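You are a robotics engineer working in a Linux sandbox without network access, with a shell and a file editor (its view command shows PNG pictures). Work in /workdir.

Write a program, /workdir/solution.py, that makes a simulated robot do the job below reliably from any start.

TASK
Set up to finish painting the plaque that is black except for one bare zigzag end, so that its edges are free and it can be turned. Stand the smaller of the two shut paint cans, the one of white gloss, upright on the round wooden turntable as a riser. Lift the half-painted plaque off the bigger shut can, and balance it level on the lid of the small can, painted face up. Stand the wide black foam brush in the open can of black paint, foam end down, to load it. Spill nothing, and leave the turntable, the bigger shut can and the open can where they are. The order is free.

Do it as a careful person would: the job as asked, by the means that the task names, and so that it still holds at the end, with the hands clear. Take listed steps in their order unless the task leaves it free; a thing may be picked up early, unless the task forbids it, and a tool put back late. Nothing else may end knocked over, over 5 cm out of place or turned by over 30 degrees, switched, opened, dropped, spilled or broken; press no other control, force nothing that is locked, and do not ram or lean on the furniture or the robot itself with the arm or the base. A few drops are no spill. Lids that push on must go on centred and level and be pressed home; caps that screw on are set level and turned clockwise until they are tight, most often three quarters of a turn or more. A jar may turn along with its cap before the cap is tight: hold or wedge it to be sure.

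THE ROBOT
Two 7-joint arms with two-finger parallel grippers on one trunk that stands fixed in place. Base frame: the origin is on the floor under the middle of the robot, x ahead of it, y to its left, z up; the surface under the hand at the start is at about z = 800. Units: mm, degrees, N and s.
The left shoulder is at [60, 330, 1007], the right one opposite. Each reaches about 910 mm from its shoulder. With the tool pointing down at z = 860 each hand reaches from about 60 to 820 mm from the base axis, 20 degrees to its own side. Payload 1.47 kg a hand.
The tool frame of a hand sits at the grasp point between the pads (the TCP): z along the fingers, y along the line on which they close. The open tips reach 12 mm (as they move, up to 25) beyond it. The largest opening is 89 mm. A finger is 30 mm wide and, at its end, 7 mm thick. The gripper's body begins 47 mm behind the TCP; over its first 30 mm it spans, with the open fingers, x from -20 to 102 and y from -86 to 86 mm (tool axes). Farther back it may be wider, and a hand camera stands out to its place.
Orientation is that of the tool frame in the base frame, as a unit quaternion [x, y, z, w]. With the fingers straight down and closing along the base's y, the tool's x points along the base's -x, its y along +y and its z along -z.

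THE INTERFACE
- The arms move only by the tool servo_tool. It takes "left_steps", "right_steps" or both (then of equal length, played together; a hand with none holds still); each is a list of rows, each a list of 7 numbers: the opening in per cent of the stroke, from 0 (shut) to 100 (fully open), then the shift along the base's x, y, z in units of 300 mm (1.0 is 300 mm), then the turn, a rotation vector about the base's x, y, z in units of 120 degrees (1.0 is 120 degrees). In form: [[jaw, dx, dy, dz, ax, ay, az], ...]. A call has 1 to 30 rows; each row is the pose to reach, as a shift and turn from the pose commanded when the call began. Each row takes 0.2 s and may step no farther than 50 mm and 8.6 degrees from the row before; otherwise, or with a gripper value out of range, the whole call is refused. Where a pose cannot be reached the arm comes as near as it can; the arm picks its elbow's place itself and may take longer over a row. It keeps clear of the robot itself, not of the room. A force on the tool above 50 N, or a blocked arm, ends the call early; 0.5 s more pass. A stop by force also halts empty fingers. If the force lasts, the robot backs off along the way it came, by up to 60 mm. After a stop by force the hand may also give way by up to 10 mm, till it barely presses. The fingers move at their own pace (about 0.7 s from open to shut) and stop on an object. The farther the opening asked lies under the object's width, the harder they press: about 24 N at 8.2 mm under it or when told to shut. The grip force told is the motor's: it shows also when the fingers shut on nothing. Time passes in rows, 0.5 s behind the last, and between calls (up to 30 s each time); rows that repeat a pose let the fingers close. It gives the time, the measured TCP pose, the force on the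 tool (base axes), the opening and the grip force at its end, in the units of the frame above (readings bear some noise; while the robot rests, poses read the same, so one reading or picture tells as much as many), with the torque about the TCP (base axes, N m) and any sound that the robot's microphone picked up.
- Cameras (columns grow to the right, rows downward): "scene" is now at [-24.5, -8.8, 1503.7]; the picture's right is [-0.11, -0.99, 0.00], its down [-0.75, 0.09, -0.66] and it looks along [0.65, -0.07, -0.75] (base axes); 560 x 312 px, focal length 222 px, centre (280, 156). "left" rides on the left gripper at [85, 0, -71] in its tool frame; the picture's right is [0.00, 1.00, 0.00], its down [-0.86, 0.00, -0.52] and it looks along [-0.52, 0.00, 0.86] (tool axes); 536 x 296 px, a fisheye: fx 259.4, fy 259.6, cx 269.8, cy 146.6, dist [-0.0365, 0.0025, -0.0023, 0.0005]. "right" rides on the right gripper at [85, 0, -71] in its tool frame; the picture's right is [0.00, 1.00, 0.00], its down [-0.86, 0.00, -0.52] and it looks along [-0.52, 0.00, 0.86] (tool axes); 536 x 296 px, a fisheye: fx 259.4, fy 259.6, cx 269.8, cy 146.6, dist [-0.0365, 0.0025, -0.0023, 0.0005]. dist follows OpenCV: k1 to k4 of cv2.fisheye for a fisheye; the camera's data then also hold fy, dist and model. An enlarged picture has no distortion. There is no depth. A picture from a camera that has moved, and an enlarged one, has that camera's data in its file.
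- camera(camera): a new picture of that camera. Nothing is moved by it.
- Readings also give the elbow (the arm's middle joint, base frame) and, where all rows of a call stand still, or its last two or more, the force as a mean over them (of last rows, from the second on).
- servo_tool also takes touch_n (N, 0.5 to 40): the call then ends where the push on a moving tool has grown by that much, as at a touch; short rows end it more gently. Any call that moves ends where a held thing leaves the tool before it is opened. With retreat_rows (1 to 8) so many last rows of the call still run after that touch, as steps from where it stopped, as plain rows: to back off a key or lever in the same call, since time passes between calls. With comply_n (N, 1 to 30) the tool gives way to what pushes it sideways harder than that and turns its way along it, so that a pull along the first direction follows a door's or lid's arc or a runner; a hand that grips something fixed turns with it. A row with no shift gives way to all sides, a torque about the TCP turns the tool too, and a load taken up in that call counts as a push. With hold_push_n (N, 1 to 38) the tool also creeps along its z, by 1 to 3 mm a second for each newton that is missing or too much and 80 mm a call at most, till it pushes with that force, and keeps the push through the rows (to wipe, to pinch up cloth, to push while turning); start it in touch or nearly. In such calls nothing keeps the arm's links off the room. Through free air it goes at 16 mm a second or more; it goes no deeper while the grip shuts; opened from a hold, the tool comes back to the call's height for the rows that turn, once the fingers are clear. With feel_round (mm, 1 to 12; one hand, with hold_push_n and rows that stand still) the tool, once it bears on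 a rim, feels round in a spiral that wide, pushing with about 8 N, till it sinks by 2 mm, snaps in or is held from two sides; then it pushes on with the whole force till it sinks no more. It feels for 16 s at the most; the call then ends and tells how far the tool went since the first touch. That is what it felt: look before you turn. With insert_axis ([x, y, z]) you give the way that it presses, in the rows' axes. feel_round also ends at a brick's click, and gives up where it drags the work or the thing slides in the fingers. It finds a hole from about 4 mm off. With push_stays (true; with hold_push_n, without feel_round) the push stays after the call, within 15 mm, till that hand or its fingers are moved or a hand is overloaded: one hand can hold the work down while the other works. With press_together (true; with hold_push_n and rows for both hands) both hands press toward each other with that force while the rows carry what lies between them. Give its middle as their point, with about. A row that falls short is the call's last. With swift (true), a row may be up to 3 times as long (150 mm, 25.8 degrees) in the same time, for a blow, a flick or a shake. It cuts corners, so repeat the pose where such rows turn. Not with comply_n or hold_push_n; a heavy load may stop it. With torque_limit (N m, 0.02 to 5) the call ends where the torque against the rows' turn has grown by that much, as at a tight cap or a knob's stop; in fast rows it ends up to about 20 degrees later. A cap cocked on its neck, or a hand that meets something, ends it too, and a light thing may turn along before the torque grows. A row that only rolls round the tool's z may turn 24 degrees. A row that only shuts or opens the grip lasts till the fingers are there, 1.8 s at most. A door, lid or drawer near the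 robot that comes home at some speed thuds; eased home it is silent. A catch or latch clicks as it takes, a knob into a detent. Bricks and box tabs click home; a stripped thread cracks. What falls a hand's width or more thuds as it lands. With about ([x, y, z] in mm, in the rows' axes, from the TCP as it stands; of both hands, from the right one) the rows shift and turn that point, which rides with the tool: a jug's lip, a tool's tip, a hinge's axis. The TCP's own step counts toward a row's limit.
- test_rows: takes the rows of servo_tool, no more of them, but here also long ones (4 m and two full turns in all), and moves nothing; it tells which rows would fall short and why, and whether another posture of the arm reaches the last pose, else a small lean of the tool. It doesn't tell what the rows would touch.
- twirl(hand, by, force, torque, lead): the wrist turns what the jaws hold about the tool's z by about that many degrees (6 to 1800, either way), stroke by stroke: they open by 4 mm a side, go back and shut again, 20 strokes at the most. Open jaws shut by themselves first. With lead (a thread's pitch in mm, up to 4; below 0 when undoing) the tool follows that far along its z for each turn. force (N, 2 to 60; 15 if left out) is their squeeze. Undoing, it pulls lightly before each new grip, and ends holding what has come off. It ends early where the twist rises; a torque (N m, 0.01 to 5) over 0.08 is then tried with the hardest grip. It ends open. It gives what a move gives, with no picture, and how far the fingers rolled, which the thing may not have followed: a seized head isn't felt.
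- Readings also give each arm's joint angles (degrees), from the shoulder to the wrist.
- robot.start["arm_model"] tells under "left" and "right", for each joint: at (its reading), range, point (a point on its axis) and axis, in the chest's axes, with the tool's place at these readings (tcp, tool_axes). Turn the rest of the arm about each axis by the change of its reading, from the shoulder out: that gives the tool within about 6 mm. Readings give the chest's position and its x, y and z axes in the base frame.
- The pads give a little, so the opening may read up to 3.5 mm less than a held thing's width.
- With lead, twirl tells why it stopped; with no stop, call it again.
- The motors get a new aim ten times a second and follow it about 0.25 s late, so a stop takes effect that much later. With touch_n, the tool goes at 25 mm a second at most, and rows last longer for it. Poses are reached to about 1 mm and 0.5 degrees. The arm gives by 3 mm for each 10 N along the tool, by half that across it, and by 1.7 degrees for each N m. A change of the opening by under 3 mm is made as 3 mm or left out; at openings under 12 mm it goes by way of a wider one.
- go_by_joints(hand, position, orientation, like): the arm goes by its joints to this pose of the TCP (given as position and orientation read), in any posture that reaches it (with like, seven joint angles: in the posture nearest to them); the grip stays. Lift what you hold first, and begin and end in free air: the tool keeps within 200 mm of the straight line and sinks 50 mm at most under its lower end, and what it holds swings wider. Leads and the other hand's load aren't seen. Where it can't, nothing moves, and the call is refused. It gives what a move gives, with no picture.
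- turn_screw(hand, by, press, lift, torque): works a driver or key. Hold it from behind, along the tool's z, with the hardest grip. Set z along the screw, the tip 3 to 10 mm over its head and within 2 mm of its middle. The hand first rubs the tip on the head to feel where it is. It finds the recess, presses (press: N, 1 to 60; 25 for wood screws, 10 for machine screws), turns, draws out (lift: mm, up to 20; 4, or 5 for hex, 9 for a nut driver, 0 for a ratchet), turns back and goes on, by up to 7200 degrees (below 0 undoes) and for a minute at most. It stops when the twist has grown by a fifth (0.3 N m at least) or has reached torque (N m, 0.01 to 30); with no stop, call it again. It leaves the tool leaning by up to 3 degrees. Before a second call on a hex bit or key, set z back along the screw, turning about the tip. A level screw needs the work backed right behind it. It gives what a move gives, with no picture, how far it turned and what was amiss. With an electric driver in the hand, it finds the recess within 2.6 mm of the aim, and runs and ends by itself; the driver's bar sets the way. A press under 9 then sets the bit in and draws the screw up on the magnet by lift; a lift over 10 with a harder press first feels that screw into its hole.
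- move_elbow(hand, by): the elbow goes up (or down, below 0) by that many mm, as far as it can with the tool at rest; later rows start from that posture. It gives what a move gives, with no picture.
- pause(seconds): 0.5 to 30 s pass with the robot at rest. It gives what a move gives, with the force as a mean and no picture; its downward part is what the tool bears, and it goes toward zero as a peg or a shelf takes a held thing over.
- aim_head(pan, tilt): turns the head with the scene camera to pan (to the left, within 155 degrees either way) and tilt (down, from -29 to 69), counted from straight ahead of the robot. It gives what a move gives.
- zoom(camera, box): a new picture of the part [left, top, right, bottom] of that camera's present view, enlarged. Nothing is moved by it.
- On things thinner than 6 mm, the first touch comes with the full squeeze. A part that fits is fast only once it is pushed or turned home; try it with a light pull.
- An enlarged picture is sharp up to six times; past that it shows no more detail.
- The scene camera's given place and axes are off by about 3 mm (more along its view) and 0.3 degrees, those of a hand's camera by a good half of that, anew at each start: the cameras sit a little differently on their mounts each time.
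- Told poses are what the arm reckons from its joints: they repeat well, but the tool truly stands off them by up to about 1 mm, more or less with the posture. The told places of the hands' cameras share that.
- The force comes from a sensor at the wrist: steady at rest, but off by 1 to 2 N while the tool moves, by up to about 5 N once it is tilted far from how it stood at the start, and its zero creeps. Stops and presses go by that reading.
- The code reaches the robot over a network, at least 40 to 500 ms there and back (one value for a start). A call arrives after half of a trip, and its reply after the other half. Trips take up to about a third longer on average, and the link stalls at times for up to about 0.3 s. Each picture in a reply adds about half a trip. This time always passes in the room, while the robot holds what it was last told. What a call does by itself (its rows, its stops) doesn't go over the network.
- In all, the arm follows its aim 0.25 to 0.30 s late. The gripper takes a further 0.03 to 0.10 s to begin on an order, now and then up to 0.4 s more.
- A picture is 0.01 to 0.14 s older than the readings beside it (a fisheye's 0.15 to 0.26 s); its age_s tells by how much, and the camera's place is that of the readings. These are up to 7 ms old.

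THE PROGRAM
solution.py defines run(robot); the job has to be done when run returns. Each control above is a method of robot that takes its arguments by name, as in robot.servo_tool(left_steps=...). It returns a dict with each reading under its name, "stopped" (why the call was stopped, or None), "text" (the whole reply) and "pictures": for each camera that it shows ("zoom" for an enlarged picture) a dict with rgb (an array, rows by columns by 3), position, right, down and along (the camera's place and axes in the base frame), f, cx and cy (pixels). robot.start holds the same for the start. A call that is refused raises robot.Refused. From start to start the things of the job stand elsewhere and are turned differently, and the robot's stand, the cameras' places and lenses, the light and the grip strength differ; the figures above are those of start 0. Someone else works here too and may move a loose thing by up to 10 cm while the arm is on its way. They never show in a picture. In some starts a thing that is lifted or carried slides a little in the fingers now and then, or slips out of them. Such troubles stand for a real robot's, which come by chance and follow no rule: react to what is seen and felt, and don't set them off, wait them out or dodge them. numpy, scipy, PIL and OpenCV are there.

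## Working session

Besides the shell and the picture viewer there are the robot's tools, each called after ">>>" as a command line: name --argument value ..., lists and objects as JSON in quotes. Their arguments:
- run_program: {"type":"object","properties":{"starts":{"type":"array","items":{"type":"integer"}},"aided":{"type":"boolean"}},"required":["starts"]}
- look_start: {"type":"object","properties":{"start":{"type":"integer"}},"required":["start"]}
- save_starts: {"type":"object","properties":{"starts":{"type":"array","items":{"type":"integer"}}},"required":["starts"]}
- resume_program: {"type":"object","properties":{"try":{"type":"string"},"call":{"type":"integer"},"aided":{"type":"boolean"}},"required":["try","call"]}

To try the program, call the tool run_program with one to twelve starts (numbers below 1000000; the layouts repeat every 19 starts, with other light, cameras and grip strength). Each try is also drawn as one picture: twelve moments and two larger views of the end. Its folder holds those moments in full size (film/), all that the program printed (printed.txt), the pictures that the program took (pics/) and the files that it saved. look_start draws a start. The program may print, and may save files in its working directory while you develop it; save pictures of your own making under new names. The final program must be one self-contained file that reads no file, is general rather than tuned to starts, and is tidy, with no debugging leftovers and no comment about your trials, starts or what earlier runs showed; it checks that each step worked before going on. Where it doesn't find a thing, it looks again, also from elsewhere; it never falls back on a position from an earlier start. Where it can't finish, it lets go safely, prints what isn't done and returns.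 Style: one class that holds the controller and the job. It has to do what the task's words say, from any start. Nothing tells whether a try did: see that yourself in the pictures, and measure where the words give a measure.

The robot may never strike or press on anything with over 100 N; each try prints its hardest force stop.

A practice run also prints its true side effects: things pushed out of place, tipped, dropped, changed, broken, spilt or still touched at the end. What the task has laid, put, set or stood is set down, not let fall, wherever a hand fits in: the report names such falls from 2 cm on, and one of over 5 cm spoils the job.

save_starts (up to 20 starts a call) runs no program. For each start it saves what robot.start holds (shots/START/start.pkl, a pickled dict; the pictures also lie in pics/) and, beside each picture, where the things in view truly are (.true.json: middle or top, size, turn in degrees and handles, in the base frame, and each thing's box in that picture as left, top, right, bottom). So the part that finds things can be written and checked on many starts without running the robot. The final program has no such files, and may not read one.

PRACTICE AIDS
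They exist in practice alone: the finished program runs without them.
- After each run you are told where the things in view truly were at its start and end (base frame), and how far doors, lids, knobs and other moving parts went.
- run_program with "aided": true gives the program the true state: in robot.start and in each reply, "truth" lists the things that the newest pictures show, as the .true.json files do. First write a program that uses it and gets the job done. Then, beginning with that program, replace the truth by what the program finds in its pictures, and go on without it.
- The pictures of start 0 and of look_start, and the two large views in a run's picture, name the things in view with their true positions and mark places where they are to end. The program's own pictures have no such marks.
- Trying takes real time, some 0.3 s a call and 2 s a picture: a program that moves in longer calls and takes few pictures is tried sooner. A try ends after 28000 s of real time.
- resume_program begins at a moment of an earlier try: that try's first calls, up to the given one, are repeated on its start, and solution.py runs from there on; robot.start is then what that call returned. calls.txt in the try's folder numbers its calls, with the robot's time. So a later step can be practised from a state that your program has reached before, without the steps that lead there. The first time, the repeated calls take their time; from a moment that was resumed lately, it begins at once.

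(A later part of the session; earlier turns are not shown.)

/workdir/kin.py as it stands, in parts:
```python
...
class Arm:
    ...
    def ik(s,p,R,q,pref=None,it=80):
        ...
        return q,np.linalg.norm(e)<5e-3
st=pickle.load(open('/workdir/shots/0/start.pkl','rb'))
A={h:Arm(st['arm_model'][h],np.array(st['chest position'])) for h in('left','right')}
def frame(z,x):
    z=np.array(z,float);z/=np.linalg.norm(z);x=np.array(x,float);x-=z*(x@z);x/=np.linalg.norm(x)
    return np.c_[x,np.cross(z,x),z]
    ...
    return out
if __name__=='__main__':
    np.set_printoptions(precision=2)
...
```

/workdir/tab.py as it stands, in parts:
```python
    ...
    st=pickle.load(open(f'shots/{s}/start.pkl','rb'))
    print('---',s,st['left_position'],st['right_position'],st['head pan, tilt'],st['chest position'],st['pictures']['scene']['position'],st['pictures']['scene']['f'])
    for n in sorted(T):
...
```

```bash
cd /workdir; cat > lib0.py <<'E'
import numpy as np
from scipy.spatial.transform import Rotation as Rot
import sys; sys.path.insert(0,'/workdir')
from kin import Arm, frame
np.set_printoptions(precision=2,suppress=True,linewidth=200)
UP=np.array([0,0,1.])
def hd(a): a=np.radians(a); return np.array([np.cos(a),np.sin(a),0])
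class B:
    def __init__(s,robot):
        s.r=robot; s.st=dict(robot.start); s.jaw={h:s.st[h+'_width']/0.889 for h in('left','right')}
        import kin; s.arm=kin.A; s.T={}; s.upd(robot.start)
    def upd(s,r):
        for t in r.get('truth',[]): s.T[t['name']]=t
    def call(s,n,**k):
        r=getattr(s.r,n)(**k); s.st.update(r); s.upd(r); return r
    def pose(s,h): return np.array(s.st[h+'_position']),Rot.from_quat(s.st[h+'_orientation']).as_matrix()
    def rep(s,tag,hs=('left','right')):
        for h in hs: print(tag,s.st['t'],h,s.st[h+'_position'],np.round(s.pose(h)[1][:,2],3),'F',s.st[h+'_force'],'T',s.st[h+'_wrist_torque'],'w',s.st[h+'_width'],s.st[h+'_grasp_force'],'q',np.round(s.st[h+'_joint angles']).astype(int).tolist(),s.st['stopped'])
    def goto(s,h,p,R,pref):
        pref=np.array(pref,float); q,ok=s.arm[h].ik(np.array(p,float),R,pref,pref)
        r=s.call('go_by_joints',hand=h,position=list(map(float,p)),orientation=Rot.from_matrix(R).as_quat().tolist(),like=q.tolist()); print('goto',ok,q.round()); s.rep('goto',[h])
    def move(s,goals,step=30,turn=6,jaw=None,**kw):
        if jaw: s.jaw.update(jaw)
        D={}
        for h,(p,R) in goals.items():
            p0,R0=s.pose(h); D[h]=(np.array(p)-p0 if p is not None else np.zeros(3),Rot.from_matrix(R@R0.T).as_rotvec(degrees=True) if R is not None else np.zeros(3))
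        n=max(1,int(np.ceil(max(max(np.linalg.norm(d)/step,np.linalg.norm(w)/turn) for d,w in D.values()))))
        k=int(np.ceil(n/30)); n=int(np.ceil(n/k))
        for _ in range(k):
            r=s.call('servo_tool',**{h+'_steps':[[float(min(100,s.jaw[h])),*(d*i/n/k/300).tolist(),*(w*i/n/k/120).tolist()] for i in range(1,n+1)] for h,(d,w) in D.items()},**kw)
            if r['stopped']: break
        s.rep('move',goals); return r
    def grip(s,jaw):
        s.jaw.update(jaw); r=s.call('servo_tool',**{h+'_steps':[[j,0,0,0,0,0,0]]*3 for h,j in jaw.items()}); s.rep('grip',jaw); return r
    def zoom(s,cam,P,half):
        p=s.call('camera',camera=cam)['pictures'][cam]
        d=np.array(P)-p['position']; x,y,z=d@p['right'],d@p['down'],d@p['along']
        if cam=='scene': u,v=p['cx']+p['f']*x/z,p['cy']+p['f']*y/z
        else:
            r=np.hypot(x,y); th=np.arctan2(r,z); u,v=p['cx']+p['f']*th*x/r,p['cy']+p['f']*th*y/r
        H,W=p['rgb'].shape[:2]; u=np.clip(u,half,W-half); v=np.clip(v,half*.55,H-half*.55)
        r=s.call('zoom',camera=cam,box=[int(u-half),int(v-half*.55),int(u+half),int(v+half*.55)]); q=r['pictures']['zoom']
        print('zoom',cam,{k:(v if k!='rgb' else v.shape) for k,v in q.items()})
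    def P(s,n): t=s.T[n]; return np.array(t.get('centre',t.get('top')))
E
cat > solution.py <<'E'
import sys; sys.path.insert(0,'/workdir')
from lib0 import *
def run(robot):
    b=B(robot)
    b.goto('left',[300,480,1100],frame(-UP,hd(90)),[-20,-20,0,120,0,90,-90])
    b.goto('right',[300,-560,1100],frame(-UP,hd(-90)),[-20,-20,0,120,0,90,-90])
    b.call('aim_head',pan=0,tilt=50); b.call('camera',camera='scene')
    c=b.P('white enamel can'); tt=b.P('turntable'); pl=b.P('half-painted plaque')
    R=frame(-UP,hd(-90))
    b.move({'right':([c[0],c[1],1000],R)})
    b.zoom('right',c+[0,0,37],100)
    b.zoom('scene',[c[0],c[1],1060],90)
    b.move({'right':([c[0],c[1],900],R)})
    b.zoom('right',c+[0,0,37],150)
    r=b.move({'right':([c[0],c[1],846],R)},touch_n=6); print(r['text'],r['pictures'].keys())
    b.grip({'right':0})
    b.move({'right':([c[0],c[1],930],R)},step=15)
    b.call('pause',seconds=.5); b.rep('p',['right'])
    b.move({'right':([tt[0],tt[1],930],R)},step=20)
    b.zoom('right',[tt[0],tt[1],930],200)
    b.move({'right':([tt[0],tt[1],895],R)},step=3,touch_n=4)
    b.grip({'right':100})
    b.move({'right':([tt[0],tt[1],1050],R)})
    b.call('camera',camera='right')
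    RL=frame([0,-1,0],[-1,0,0]); RR=frame([0,1,0],[-1,0,0])
    b.goto('right',pl+[0,-280,100],RR,[-10,5,0,150,78,95,107])
    b.goto('left',pl+[0,280,100],RL,[-10,5,0,150,78,95,107])
    b.move({'left':(pl+[0,250,0],RL),'right':(pl+[0,-250,0],RR)},jaw={'left':55,'right':55})
    b.call('camera',camera='right');b.call('camera',camera='left')
    b.move({'left':(pl+[0,162,0],RL),'right':(pl+[0,-162,0],RR)},touch_n=5)
    b.zoom('scene',pl+[0,250,0],60)
    b.grip({'left':0,'right':0})
    b.zoom('scene',pl+[0,250,0],60)
    b.move({'left':(pl+[0,162,50],RL),'right':(pl+[0,-162,50],RR)},step=10)
    b.call('pause',seconds=.5); b.rep('p')
    d=np.array([tt[0],tt[1],971])
    b.move({'left':(d+[0,162,0],RL),'right':(d+[0,-162,0],RR)},step=15)
    b.call('camera',camera='right');b.call('camera',camera='left');b.call('camera',camera='scene')
    b.move({'left':(d+[0,162,-40],RL),'right':(d+[0,-162,-40],RR)},step=2,touch_n=3)
    b.call('pause',seconds=.5); b.rep('p')
    b.grip({'left':55,'right':55})
    b.move({'left':(b.pose('left')[0]+[0,80,0],RL),'right':(b.pose('right')[0]+[0,-80,0],RR)},step=15)
    b.move({'left':(b.pose('left')[0]+[-50,0,120],RL),'right':(b.pose('right')[0]+[-50,0,120],RR)})
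    b.call('camera',camera='scene')
E
```

```text
(no output)
```

>>> run_program --starts '[3]' --aided true

```text
start 3: the program ran to its end; ended at 63 s after 46 calls; force stops 0; side effects: none; picture: runs/003_start3/film.png
truly, at the start (base frame, mm): white enamel can middle [345.0, -597.0, 836.0], turned 24.0 degrees; turntable top [584.0, -239.0, 857.0], turned -90.0 degrees; half-painted plaque middle [330.0, 20.0, 921.0], turned -90.0 degrees; white enamel can lid middle [345.0, -597.0, 872.0], turned 24.0 degrees; wide foam brush middle [628.0, 225.0, 808.0], turned 154.0 degrees; black enamel can middle [844.0, 356.0, 854.0], turned 35.0 degrees; varnish can middle [330.0, 20.0, 854.0], turned -90.0 degrees; wide foam brush head middle [553.0, 261.0, 811.0]; turntable tray middle [584.0, -239.0, 851.0], turned to -0.0 degrees (shut 0.0, open 360.0); middle table drawer middle [411.0, -100.0, 701.0], slid to 0.0 (shut 0.0, open 320.0)
truly, at the end (base frame, mm): white enamel can middle [584.0, -239.0, 893.0], turned 24.0 degrees; turntable top [584.0, -239.0, 857.0], turned -90.0 degrees; half-painted plaque middle [584.0, -240.0, 942.0], turned -90.0 degrees; white enamel can lid middle [584.0, -239.0, 929.0], turned 24.0 degrees; wide foam brush middle [628.0, 225.0, 808.0], turned 154.0 degrees; black enamel can middle [844.0, 356.0, 854.0], turned 35.0 degrees; varnish can lid middle [330.0, 20.0, 908.0], turned -90.0 degrees; varnish can middle [330.0, 20.0, 854.0], turned -90.0 degrees; turntable tray middle [584.0, -239.0, 851.0], turned to -0.4 degrees (shut 0.0, open 360.0); bare plaque middle [535.0, -720.0, 809.0], turned -88.0 degrees; painting turntable middle [584.0, -239.0, 819.0], turned -90.0 degrees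; wide foam brush head middle [553.0, 261.0, 811.0]; middle table drawer middle [411.0, -100.0, 701.0], slid to 0.0 (shut 0.0, open 320.0); drying batten middle [800.0, -630.0, 809.0], turned -88.0 degrees; black plaque middle [800.0, -749.0, 827.0], turned -92.0 degrees
truly, parts that move: turntable tray turns from 0 (shut) to 360 (open) degrees: -0 at the start, -0.4 to -0 on the way, -0.4 at the end; middle table drawer slides from 0 (shut) to 320 (open) mm: 0 at the start, 0 to 0 on the way, 0 at the end; left table drawer slides from 0 (shut) to 320 (open) mm: 0 at the start, 0 to 0 on the way, 0 at the end; right table drawer slides from 0 (shut) to 320 (open) mm: 0 at the start, 0 to 0 on the way, 0 at the end
q [-19, -6, -4, 157, 70, 100, 117] None
move 46.1 right [330.0, -141.7, 971.6] [-0.  1. -0.] F [-0.9, 0.1, -2.4] T [-0.15, 0.03, 0.11] w 18.8 23.8 q [-12, -8, -2, 160, 77, 96, 118] None
p 47.2 left [329.9, 182.8, 970.9] [ 0. -1.  0.] F [0.8, 0.1, -1.9] T [0.17, 0.02, 0.08] w 18.8 23.9 q [-19, -5, -4, 157, 70, 100, 117] None
p 47.2 right [329.9, -141.7, 971.4] [0. 1. 0.] F [-0.6, -0.1, -1.9] T [-0.13, 0.01, 0.19] w 18.8 24.2 q [-12, -8, -2, 160, 78, 96, 117] None
move 52.8 left [584.4, -76.6, 971.3] [-0. -1.  0.] F [0.6, 1.1, -1.8] T [0.19, -0.01, -0.03] w 18.8 23.8 q [8, 35, 13, 102, 99, 72, 131] None
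move 52.8 right [583.8, -401.5, 971.2] [0. 1. 0.] F [-0.5, -1.6, -1.2] T [-0.13, 0.04, 0.15] w 18.8 23.7 q [-29, 47, -8, 81, 71, 120, 136] None
move 57.2 left [584.3, -76.9, 941.7] [-0. -1.  0.] F [0.2, 2.1, -0.4] T [0.29, -0.03, 0.01] w 18.8 24.3 q [8, 38, 13, 101, 99, 72, 128] stopped in row 18 (left hand): the force on the tool changed by as much as was asked; the commanded pose now lies on the row's line, as far along as the tool got
move 57.2 right [583.8, -401.3, 941.3] [0.   1.   0.01] F [-0.2, -1.2, -0.5] T [-0.14, 0.03, 0.15] w 18.8 23.7 q [-29, 50, -8, 81, 71, 119, 133] stopped in row 18 (left hand): the force on the tool changed by as much as was asked; the commanded pose now lies on the row's line, as far along as the tool got
p 58.3 left [583.8, -77.2, 941.8] [ 0. -1.  0.] F [0.7, 2.4, 0.0] T [0.15, -0.02, 0.13] w 18.8 23.6 q [8, 38, 13, 102, 100, 72, 128] None
p 58.3 right [584.2, -401.6, 941.3] [0.   1.   0.01] F [-0.2, -2.5, 0.4] T [-0.05, -0.02, 0.17] w 18.8 24.2 q [-29, 50, -8, 80, 71, 119, 133] None
grip 59.9 left [583.7, -78.0, 941.9] [ 0. -1.  0.] F [-0.3, -0.1, 0.8] T [0.13, 0.01, 0.05] w 48.8 0.0 q [8, 38, 13, 102, 100, 72, 128] None
grip 59.9 right [584.1, -400.7, 941.1] [ 0.  1. -0.] F [0.1, 0.3, 0.4] T [-0.05, 0.01, -0.01] w 48.8 0.1 q [-29, 50, -8, 81, 70, 118, 133] None
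move 61.7 left [584.0, 2.6, 942.1] [ 0. -1.  0.] F [-0.7, -0.6, 0.4] T [0.06, -0.01, 0.12] w 48.8 0.1 q [2, 35, 10, 107, 94, 80, 128] None
move 61.7 right [584.2, -480.2, 942.0] [ 0.  1. -0.] F [-0.1, 0.4, 0.3] T [-0.04, 0.01, -0.04] w 48.8 0.1 q [-37, 60, -7, 62, 70, 126, 139] None
move 63.3 left [533.4, 1.7, 1061.4] [ 0.   -1.   -0.01] F [-0.3, -0.5, 0.2] T [0.05, 0.0, 0.05] w 48.8 0.1 q [0, 13, 12, 118, 96, 79, 138] None
move 63.3 right [534.6, -480.3, 1060.6] [-0.  1.  0.] F [0.0, 0.2, 0.0] T [-0.02, 0.0, -0.02] w 48.8 0.1 q [-39, 42, -8, 75, 70, 131, 144] None
```

```bash
cd /workdir; cat > mont.py <<'E'
import cv2,sys,glob,numpy as np,os
def mont(ims,cols,out='/workdir/v/a.png',w=560,h=312,labels=None):
    L=[]
    for i,im in enumerate(ims):
        s=min(w/im.shape[1],h/im.shape[0]); im=cv2.resize(im,None,fx=s,fy=s,interpolation=cv2.INTER_AREA if s<1 else cv2.INTER_CUBIC)
        c=np.zeros((h,w,3),np.uint8); c[:im.shape[0],:im.shape[1]]=im[:h,:w]
        if labels: cv2.putText(c,str(labels[i]),(4,16),0,.5,(0,0,255),1)
        L.append(c)
    while len(L)%cols: L.append(np.zeros((h,w,3),np.uint8))
    cv2.imwrite(out,np.vstack([np.hstack(L[i:i+cols]) for i in range(0,len(L),cols)]))
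if __name__=='__main__':
    d=glob.glob(f'/workdir/runs/{sys.argv[1]}*')[0]
    fs=[f for a in sys.argv[3:] for f in sorted(glob.glob(f'{d}/pics/{a}*.png'))]
    mont([cv2.imread(f) for f in fs],int(sys.argv[2]),labels=[os.path.basename(f) for f in fs])
E
cut -c1-330 runs/003_start3/printed.txt | grep -v '^left_\|^right_\|^chest' | head -36; ls runs/003_start3/pics/*.png | xargs -n1 basename | tr '\n' ' '; python3 mont.py 003 3 '0[0-9][0-9]_zoom' '02[3-9]_[lr]' '03[0-9]_[lr]' '04'
```

```text
goto True [-67. -42.  22. 127.  14.  92.  40.]
goto 4.4 left [300.1, 480.2, 1100.0] [ 0. -0. -1.] F [0.0, -0.1, -0.1] T [0.01, -0.01, 0.0] w 88.8 0.0 q [-65, -41, 21, 127, 14, 92, 42] None
goto True [-59. -29.  11. 121.   5.  87.  40.]
goto 8.7 right [300.2, -560.3, 1099.9] [ 0. -0. -1.] F [0.1, 0.1, -0.1] T [-0.01, 0.02, 0.0] w 88.8 0.1 q [-57, -28, 10, 121, 5, 87, 41] None
move 11.5 right [345.3, -596.6, 1000.8] [-0. -0. -1.] F [-0.1, 0.2, 0.4] T [-0.03, -0.02, 0.0] w 88.8 0.1 q [-56, -17, 12, 128, 4, 68, 44] None
zoom right {'position': array([ 346. , -682.9, 1069.3]), 'right': array([-1., -0.,  0.]), 'down': array([-0.  ,  0.86,  0.52]), 'along': array([-0.  ,  0.52, -0.86]), 'f': 624.9, 'cx': 267.2, 'cy': 361.8, 'age_s': 0.189, 'rgb': (536, 536, 3)}
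zoom scene {'position': array([ -25. ,   -0. , 1502.1]), 'right': array([ 0., -1.,  0.]), 'down': array([-0.77,  0.  , -0.64]), 'along': array([ 0.64,  0.  , -0.77]), 'f': 628.4, 'cx': -311.1, 'cy': 157.6, 'age_s': 0.026, 'rgb': (312, 560, 3)}
move 13.3 right [344.0, -597.2, 899.3] [ 0.01  0.   -1.  ] F [0.1, -0.1, 0.1] T [0.02, 0.02, 0.0] w 88.8 0.0 q [-55, -10, 12, 140, 3, 50, 44] None
zoom right {'position': array([ 343.6, -683.3,  968.1]), 'right': array([-1.  ,  0.01, -0.  ]), 'down': array([0.  , 0.85, 0.52]), 'along': array([ 0.01,  0.52, -0.85]), 'f': 355.8, 'cx': 272.2, 'cy': 176.7, 'age_s': 0.167, 'rgb': (536, 536, 3)}
move 16.2 right [345.5, -596.2, 845.9] [ 0.  0. -1.] F [0.1, 0.2, -0.1] T [-0.03, 0.01, 0.0] w 88.8 0.1 q [-55, -4, 12, 143, 1, 41, 46] None
t: 16.2
right joints allow a turn about the tool's z of: [130.0, -220.0]
head pan, tilt: [0.0, 50.0] dict_keys([])
grip 17.9 right [345.5, -597.2, 846.1] [-0.  0. -1.] F [-0.3, 0.1, 0.2] T [-0.02, -0.05, 0.0] w 74.0 24.0 q [-55, -4, 12, 143, 1, 41, 46] None
move 19.7 right [344.7, -596.5, 930.0] [ 0. -0. -1.] F [-0.3, 0.1, -2.3] T [-0.01, -0.04, 0.0] w 74.0 23.7 q [-54, -13, 10, 137, 3, 56, 44] None
p 20.7 right [344.8, -596.6, 929.8] [ 0. -0. -1.] F [-0.3, 0.1, -2.4] T [-0.02, -0.04, 0.0] w 74.0 23.9 q [-54, -13, 10, 137, 3, 56, 44] None
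move 25.8 right [584.2, -239.4, 929.8] [-0. -0. -1.] F [-0.1, 0.1, -2.8] T [-0.02, -0.02, 0.0] w 74.0 24.0 q [-29, 18, 43, 106, -14, 62, 110] None
zoom right {'position': array([ 584.2, -325.5,  999.1]), 'right': array([-1.,  0.,  0.]), 'down': array([0.  , 0.86, 0.52]), 'along': array([-0.  ,  0.52, -0.86]), 'f': 215.8, 'cx': 267.3, 'cy': 208.3, 'age_s': 0.193, 'rgb': (536, 536, 3)}
move 28.8 right [583.9, -239.3, 902.9] [-0. -0. -1.] F [0.0, 0.2, -2.4] T [-0.02, 0.0, 0.0] w 74.0 23.7 q [-28, 20, 42, 108, -16, 58, 111] stopped in row 11 (right hand): the force on the tool changed by as much as was asked; the commanded pose now lies on the row's line, as far along as the tool got
grip 30.2 right [583.9, -239.3, 902.9] [-0. -0. -1.] F [-0.1, -0.1, 0.1] T [0.01, -0.01, 0.0] w 88.8 0.1 q [-28, 20, 42, 108, -16, 58, 111] None
move 31.8 right [584.2, -238.9, 1050.2] [ 0. -0. -1.] F [-0.5, -0.3, -0.5] T [0.03, -0.07, 0.01] w 88.4 0.0 q [-27, 13, 42, 90, -9, 79, 106] None
goto True [-24.  -8. -14. 149.  58. 111. 123.]
goto 34.0 right [329.9, -260.4, 1020.9] [-0.  1. -0.] F [0.1, 0.3, 0.5] T [-0.07, 0.01, -0.01] w 88.8 0.1 q [-25, -8, -13, 149, 58, 111, 123] None
goto True [-26.  -3. -17. 143.  54. 115. 121.]
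goto 36.4 left [330.3, 299.7, 1021.0] [ 0. -1.  0.] F [-0.3, 0.1, 0.5] T [0.07, 0.0, 0.05] w 88.8 0.0 q [-30, -3, -14, 143, 54, 115, 121] None
move 37.9 left [329.8, 269.8, 920.6] [-0. -1.  0.] F [-0.4, -0.8, 0.6] T [0.1, 0.01, 0.06] w 48.8 0.1 q [-26, 12, -11, 146, 56, 105, 106] None
move 37.9 right [330.2, -229.4, 921.5] [0. 1. 0.] F [0.3, 0.2, 0.2] T [-0.04, 0.01, 0.01] w 48.8 0.1 q [-21, 9, -10, 151, 62, 101, 107] None
move 42.2 left [330.1, 182.2, 921.2] [-0. -1. -0.] F [0.0, -0.3, 0.8] T [0.13, 0.01, 0.02] w 48.8 0.0 q [-18, 6, -4, 155, 69, 97, 108] None
move 42.2 right [329.2, -142.1, 920.9] [0. 1. 0.] F [0.2, 0.1, 0.4] T [-0.07, 0.01, 0.01] w 48.4 0.1 q [-12, 4, -1, 158, 77, 94, 107] None
zoom scene {'position': array([ -25. ,   -0. , 1502.1]), 'right': array([ 0., -1.,  0.]), 'down': array([-0.77,  0.  , -0.64]), 'along': array([ 0.64,  0.  , -0.77]), 'f': 942.6, 'cx': 658.0, 'cy': 16.0, 'age_s': 0.052, 'rgb': (312, 560, 3)}
grip 44.0 left [330.1, 182.3, 920.9] [ 0. -1. -0.] F [0.5, -0.7, 0.5] T [0.1, -0.02, -0.01] w 18.8 24.0 q [-18, 6, -4, 155, 69, 97, 108] None
grip 44.0 right [329.7, -142.7, 920.3] [-0.  1. -0.] F [0.1, -0.1, 0.4] T [-0.07, 0.03, 0.0] w 18.8 24.1 q [-12, 4, -1, 158, 77, 94, 107] None
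zoom scene {'position': array([ -25. ,   -0. , 1502.1]), 'right': array([ 0., -1.,  0.]), 'down': array([-0.77,  0.  , -0.64]), 'along': array([ 0.64,  0.  , -0.77]), 'f': 942.6, 'cx': 658.0, 'cy': 16.0, 'age_s': 0.03, 'rgb': (312, 560, 3)}
move 46.1 left [330.0, 182.8, 971.1] [ 0. -1.  0.] F [0.9, -0.5, -1.7] T [0.18, -0.01, 0.16] w 18.8 24.3 q [-19, -6, -4, 157, 70, 100, 117] None
move 46.1 right [330.0, -141.7, 971.6] [-0.  1. -0.] F [-0.9, 0.1, -2.4] T [-0.15, 0.03, 0.11] w 18.8 23.8 q [-12, -8, -2, 160, 77, 96, 118] None
p 47.2 left [329.9, 182.8, 970.9] [ 0. -1.  0.] F [0.8, 0.1, -1.9] T [0.17, 0.02, 0.08] w 18.8 23.9 q [-19, -5, -4, 157, 70, 100, 117] None
000_left.png 000_right.png 000_scene.png 005_scene.png 007_right.png 008_zoom.png 009_scene.png 010_zoom.png 012_right.png 013_zoom.png 021_right.png 022_zoom.png 027_right.png 032_right.png 033_left.png 035_scene.png 036_zoom.png 038_scene.png 039_zoom.png 044_right.png 045_left.png 046_scene.png 054_scene.png 
```

View /workdir/v/a.png

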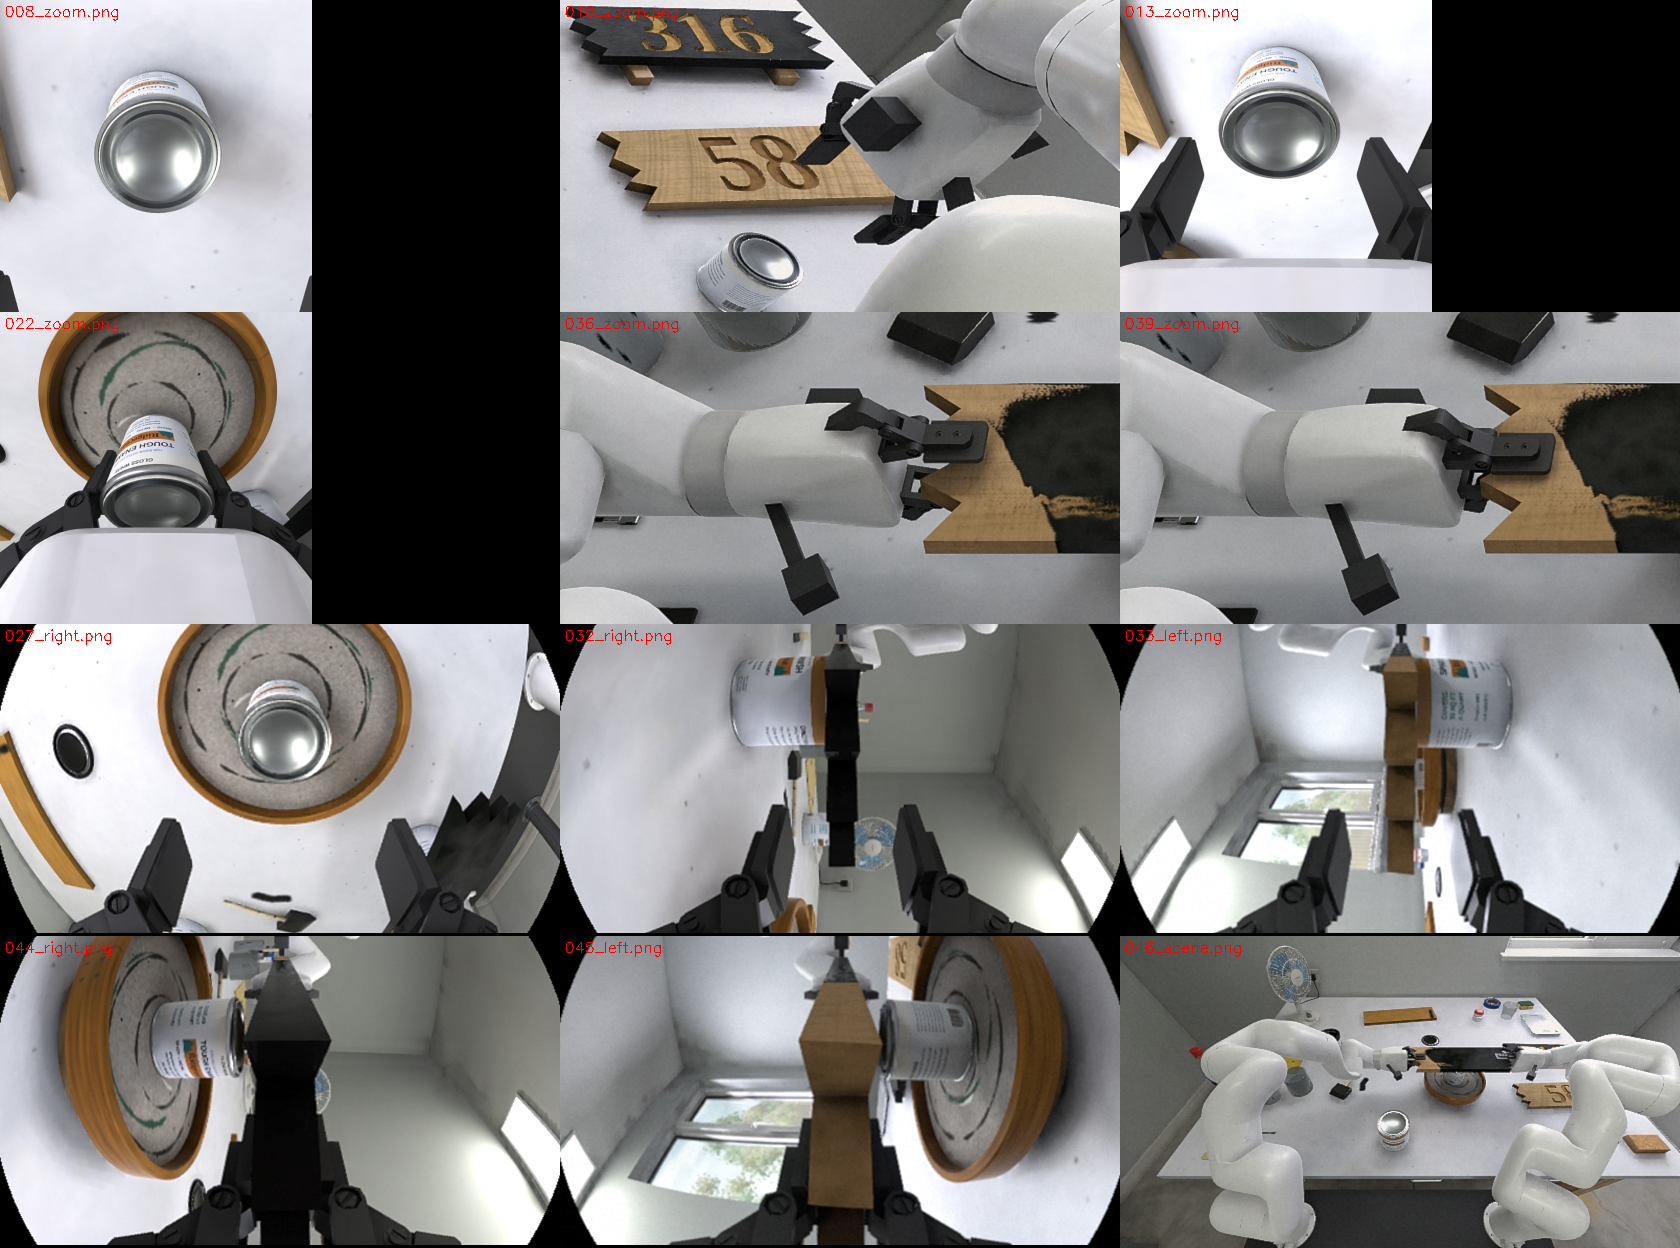

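```bash
cd /workdir; cat > solution.py <<'E'
import sys; sys.path.insert(0,'/workdir')
from lib0 import *
def run(robot):
    b=B(robot)
    b.goto('right',[300,-560,1100],frame(-UP,hd(-90)),[-20,-20,0,120,0,90,-90])
    b.call('aim_head',pan=0,tilt=50); p=b.call('camera',camera='scene')['pictures']['scene']
    P=p['position']+600*p['along']+100*p['right']
    b.goto('left',P,frame(p['right'],p['down']),[0,0,0,110,70,100,0])
    b.grip({'left':35})
    b.zoom('scene',P-110*p['right'],75)
    b.goto('left',P,frame(p['right'],-p['along']),[0,0,0,110,70,100,0])
    b.zoom('scene',P-110*p['right'],75)
    c=b.P('wide foam brush'); h=hd(b.T['wide foam brush']['yaw']); can=b.P('black enamel can')
    g=c-55*h; R=frame(-UP,-h)
    b.goto('left',[g[0],g[1],1020],R,[0,0,0,110,0,90,0])
    b.zoom('left',c,110)
    b.move({'left':([g[0],g[1],880],R)},jaw={'left':40})
    b.zoom('left',c,200)
    b.move({'left':([g[0],g[1],815],R)},step=4,touch_n=3)
    p=b.pose('left')[0]; 
    b.move({'left':(p+[0,0,6],R)})
    b.grip({'left':0})
    b.call('camera',camera='left')
    b.move({'left':([g[0],g[1],1060],R)})
    b.call('camera',camera='left')
    d=can-[60,330,0]; d[2]=0; d/=np.linalg.norm(d)
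    R2=frame(d,UP)
    b.goto('left',[can[0]-200*d[0],can[1]-200*d[1],1120],R2,[0,0,0,110,0,0,0])
    b.call('camera',camera='left')
    b.zoom('scene',b.pose('left')[0]-[0,0,80],60)
    b.move({'left':([can[0],can[1],1110],R2)})
    b.zoom('scene',[can[0],can[1],980],60)
    b.call('camera',camera='left')
    b.move({'left':([can[0],can[1],1020],R2)},step=10)
    b.move({'left':([can[0],can[1],960],R2)},step=3,touch_n=2)
    b.call('pause',seconds=.5); b.rep('p')
    b.zoom('scene',[can[0],can[1],930],50)
    b.grip({'left':60})
    b.move({'left':(b.pose('left')[0]+[0,0,100],R2)},step=15)
    b.move({'left':(b.pose('left')[0]-150*d,R2)})
    b.goto('left',[300,480,1100],frame(-UP,hd(90)),[-20,-20,0,120,0,90,-90])
    b.zoom('scene',[can[0],can[1],900],50)
    print(b.T['wide foam brush'],b.T.get('wide foam brush head'))
E
```

```text
(no output)
```

>>> run_program --starts '[3]' --aided true

```text
start 3: the program ran to its end; ended at 58 s after 41 calls; force stops 0; side effects: none; picture: runs/004_start3/film.png
truly, at the start (base frame, mm): white enamel can middle [345.0, -597.0, 836.0], turned 24.0 degrees; turntable top [584.0, -239.0, 857.0], turned -90.0 degrees; half-painted plaque middle [330.0, 20.0, 921.0], turned -90.0 degrees; white enamel can lid middle [345.0, -597.0, 872.0], turned 24.0 degrees; wide foam brush middle [628.0, 225.0, 808.0], turned 154.0 degrees; black enamel can middle [844.0, 356.0, 854.0], turned 35.0 degrees; varnish can middle [330.0, 20.0, 854.0], turned -90.0 degrees; wide foam brush head middle [553.0, 261.0, 811.0]; turntable tray middle [584.0, -239.0, 851.0], turned to -0.0 degrees (shut 0.0, open 360.0); middle table drawer middle [411.0, -100.0, 701.0], slid to 0.0 (shut 0.0, open 320.0)
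truly, at the end (base frame, mm): white enamel can middle [345.0, -597.0, 836.0], turned 24.0 degrees; turntable top [584.0, -239.0, 857.0], turned -90.0 degrees; half-painted plaque middle [330.0, 20.0, 921.0], turned -90.0 degrees; white enamel can lid middle [345.0, -597.0, 872.0], turned 24.0 degrees; wide foam brush middle [866.0, 357.0, 927.0], turned 176.0 degrees; black enamel can middle [844.0, 356.0, 854.0], turned 35.0 degrees; stir stick middle [260.0, 550.0, 802.0], turned -90.0 degrees; paint can key middle [350.0, 548.0, 803.0], turned -90.0 degrees; narrow foam brush middle [525.0, 529.0, 919.0], turned 90.0 degrees; brush pot middle [525.0, 565.0, 852.0], turned -90.0 degrees; rinsing tub middle [575.0, 445.0, 847.0], turned -90.0 degrees; bare plaque middle [535.0, -720.0, 809.0], turned -88.0 degrees; spirits bottle middle [550.0, 730.0, 921.0], turned -50.0 degrees; sanding block middle [300.0, -900.0, 815.0], turned -90.0 degrees
truly, parts that move: turntable tray turns from 0 (shut) to 360 (open) degrees: -0 at the start, -0 to -0 on the way, -0 at the end; middle table drawer slides from 0 (shut) to 320 (open) mm: 0 at the start, 0 to 0 on the way, 0 at the end; desk fan vanes turns from 0 (shut) to 180 (open) degrees: 0 at the start, 0 to 0 on the way, 0 at the end; desk fan speed dial turns from 0 (shut) to 120 (open) degrees: 0 at the start, 0 to 0 on the way, 0 at the end
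 -0.77]), 'f': 942.6, 'cx': 704.7, 'cy': 417.3, 'age_s': 0.052, 'rgb': (312, 560, 3)}
move 39.8 left [843.3, 356.2, 1110.3] [1.   0.03 0.  ] F [-0.4, 0.0, 0.3] T [0.0, 0.06, 0.01] w 10.8 23.6 q [36, 68, -81, 87, -16, -47, 79] None
zoom scene {'position': array([ -24.9,   -0. , 1502.3]), 'right': array([-0., -1.,  0.]), 'down': array([-0.77,  0.  , -0.64]), 'along': array([ 0.64, -0.  , -0.77]), 'f': 942.6, 'cx': 634.7, 'cy': 482.7, 'age_s': 0.02, 'rgb': (312, 560, 3)}
move 42.8 left [843.9, 356.0, 1019.9] [1.   0.03 0.  ] F [-1.4, -0.5, 0.2] T [0.01, 0.05, 0.09] w 10.8 24.1 q [36, 78, -78, 90, -2, -51, 74] None
move 47.4 left [844.7, 355.7, 980.6] [1.   0.04 0.03] F [-0.8, -0.3, 0.1] T [0.01, 0.03, 0.07] w 10.8 24.3 q [35, 85, -76, 88, 7, -52, 71] None
p 48.4 left [844.7, 355.8, 980.6] [1.   0.04 0.03] F [-0.7, -0.7, 0.2] T [0.01, 0.04, 0.11] w 10.8 23.8 q [35, 85, -76, 88, 7, -52, 71] None
p 48.4 right [299.2, -560.9, 1099.6] [-0.  0. -1.] F [-0.6, 0.2, -0.2] T [-0.02, -0.09, 0.0] w 88.8 0.2 q [-57, -28, 10, 121, 5, 87, 41] None
zoom scene {'position': array([ -26.1,   -0.8, 1502.2]), 'right': array([-0., -1., -0.]), 'down': array([-0.76,  0.  , -0.64]), 'along': array([ 0.64,  0.  , -0.76]), 'f': 1131.1, 'cx': 688.8, 'cy': 494.8, 'age_s': 0.037, 'rgb': (312, 560, 3)}
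grip 50.3 left [845.0, 355.2, 980.5] [1.   0.03 0.03] F [-0.4, 0.0, 0.1] T [0.01, 0.0, 0.02] w 52.8 0.0 q [35, 85, -76, 88, 7, -52, 71] None
move 52.3 left [844.2, 356.0, 1059.7] [ 1.    0.04 -0.03] F [-0.4, -0.4, 0.5] T [0.01, 0.06, 0.08] w 52.8 0.0 q [36, 72, -79, 89, -11, -48, 78] None
move 54.2 left [694.4, 350.6, 1060.4] [1.   0.03 0.  ] F [-0.3, -0.4, 1.2] T [0.01, 0.15, 0.07] w 52.8 0.1 q [57, 68, -87, 128, -9, -68, 73] None
goto True [-67. -42.  22. 127.  14.  92.  40.]
goto 58.3 left [299.6, 479.8, 1099.7] [ 0.01  0.   -1.  ] F [-0.3, 0.2, 0.0] T [-0.02, -0.04, 0.0] w 52.8 0.1 q [-64, -41, 20, 128, 13, 92, 42] None
zoom scene {'position': array([ -24.9,   -0. , 1502.3]), 'right': array([-0., -1.,  0.]), 'down': array([-0.77,  0.  , -0.64]), 'along': array([ 0.64, -0.  , -0.77]), 'f': 1131.1, 'cx': 677.6, 'cy': 466.8, 'age_s': 0.031, 'rgb': (312, 560, 3)}
{'name': 'wide foam brush', 'centre': [866.0, 357.0, 927.0], 'size': [185.0, 60.0, 11.0], 'yaw': 176.0, 'tilt': 86, 'foot_top_z': [834.0, 1020.0]} {'name': 'wide foam brush head', 'centre': [859.0, 357.0, 844.0], 'corners': [[873.0, 320.0, 873.0], [871.0, 394.0, 874.0], [846.0, 394.0, 831.0], [848.0, 319.0, 830.0]], 'top_z': 876.0}
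```

```bash
cd /workdir; grep -v zoom runs/004_start3/printed.txt | cut -c1-250 | sed -n 3,17p;  ls runs/004_start3/pics/*.png | xargs -n1 basename | tr '\n' ' '; python3 mont.py 004 3 '0[0-9][0-9]_zoom' '02[0-9]_l' '03[0-9]_l'
```

```text
goto True [ 19.  -5.  16. 143. 118.  68.  87.]
goto 11.0 left [361.0, -100.3, 1043.6] [-0. -1.  0.] F [-0.1, -0.4, 0.6] T [0.09, 0.0, 0.03] w 88.8 0.2 q [11, -6, 24, 143, 119, 69, 88] None
grip 12.6 left [361.0, -100.3, 1043.5] [ 0. -1. -0.] F [-0.1, -0.4, 0.4] T [0.07, 0.0, 0.04] w 30.8 0.1 q [11, -6, 24, 143, 119, 69, 88] None
goto False [   9.   -6.   26.  143.  119.   69. -173.]
goto 18.5 left [361.8, -100.2, 1043.1] [-0. -1.  0.] F [-0.1, -0.1, 0.4] T [0.07, 0.0, 0.04] w 30.8 0.0 q [-52, -47, 79, 147, 140, 102, -161] None
goto True [  8.  34.   6.  62.  -3.  85. -13.]
goto 22.4 left [677.3, 201.3, 1019.6] [ 0. -0. -1.] F [-0.1, -0.7, -0.2] T [0.1, -0.01, 0.0] w 30.8 0.2 q [8, 34, 7, 62, -4, 84, -12] None
move 24.2 left [677.7, 201.1, 880.7] [-0. -0. -1.] F [0.1, 0.1, 0.3] T [-0.02, 0.01, 0.0] w 35.6 0.0 q [7, 36, 7, 81, -4, 64, -12] None
move 28.2 left [677.1, 200.8, 824.8] [ 0. -0. -1.] F [-0.1, -0.3, 0.6] T [0.03, -0.02, 0.01] w 35.6 0.4 q [7, 40, 6, 85, -5, 56, -11] stopped in row 16 (left hand): the force on the tool changed by as much as was asked; the commanded pose now lies on
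move 29.1 left [676.7, 200.5, 830.6] [ 0. -0. -1.] F [-0.1, -0.2, -0.1] T [0.02, -0.02, 0.01] w 35.6 0.0 q [7, 39, 6, 84, -5, 56, -11] None
grip 30.7 left [676.8, 200.6, 830.6] [ 0. -0. -1.] F [0.1, 0.1, 0.1] T [0.02, -0.01, -0.02] w 10.8 23.7 q [7, 39, 6, 84, -5, 56, -11] None
move 33.1 left [677.7, 200.6, 1060.6] [-0. -0. -1.] F [0.0, -0.1, -0.1] T [0.0, -0.02, 0.0] w 10.8 23.8 q [8, 37, 7, 50, -4, 94, -12] None
goto True [ -1.   7.  -1. 140.  -0. -58.   0.]
goto 37.4 left [644.6, 349.3, 1119.9] [ 1.    0.03 -0.01] F [-0.6, 0.1, 0.2] T [0.01, 0.06, 0.0] w 10.8 23.8 q [66, 62, -99, 136, -20, -68, 75] None
move 39.8 left [843.3, 356.2, 1110.3] [1.   0.03 0.  ] F [-0.4, 0.0, 0.3] T [0.0, 0.06, 0.01] w 10.8 23.6 q [36, 68, -81, 87, -16, -47, 79] None
000_left.png 000_right.png 000_scene.png 004_scene.png 008_scene.png 009_zoom.png 012_scene.png 013_zoom.png 015_left.png 016_zoom.png 019_left.png 020_zoom.png 025_left.png 027_left.png 030_left.png 031_scene.png 032_zoom.png 034_scene.png 035_zoom.png 036_left.png 041_scene.png 042_zoom.png 048_scene.png 049_zoom.png 
```

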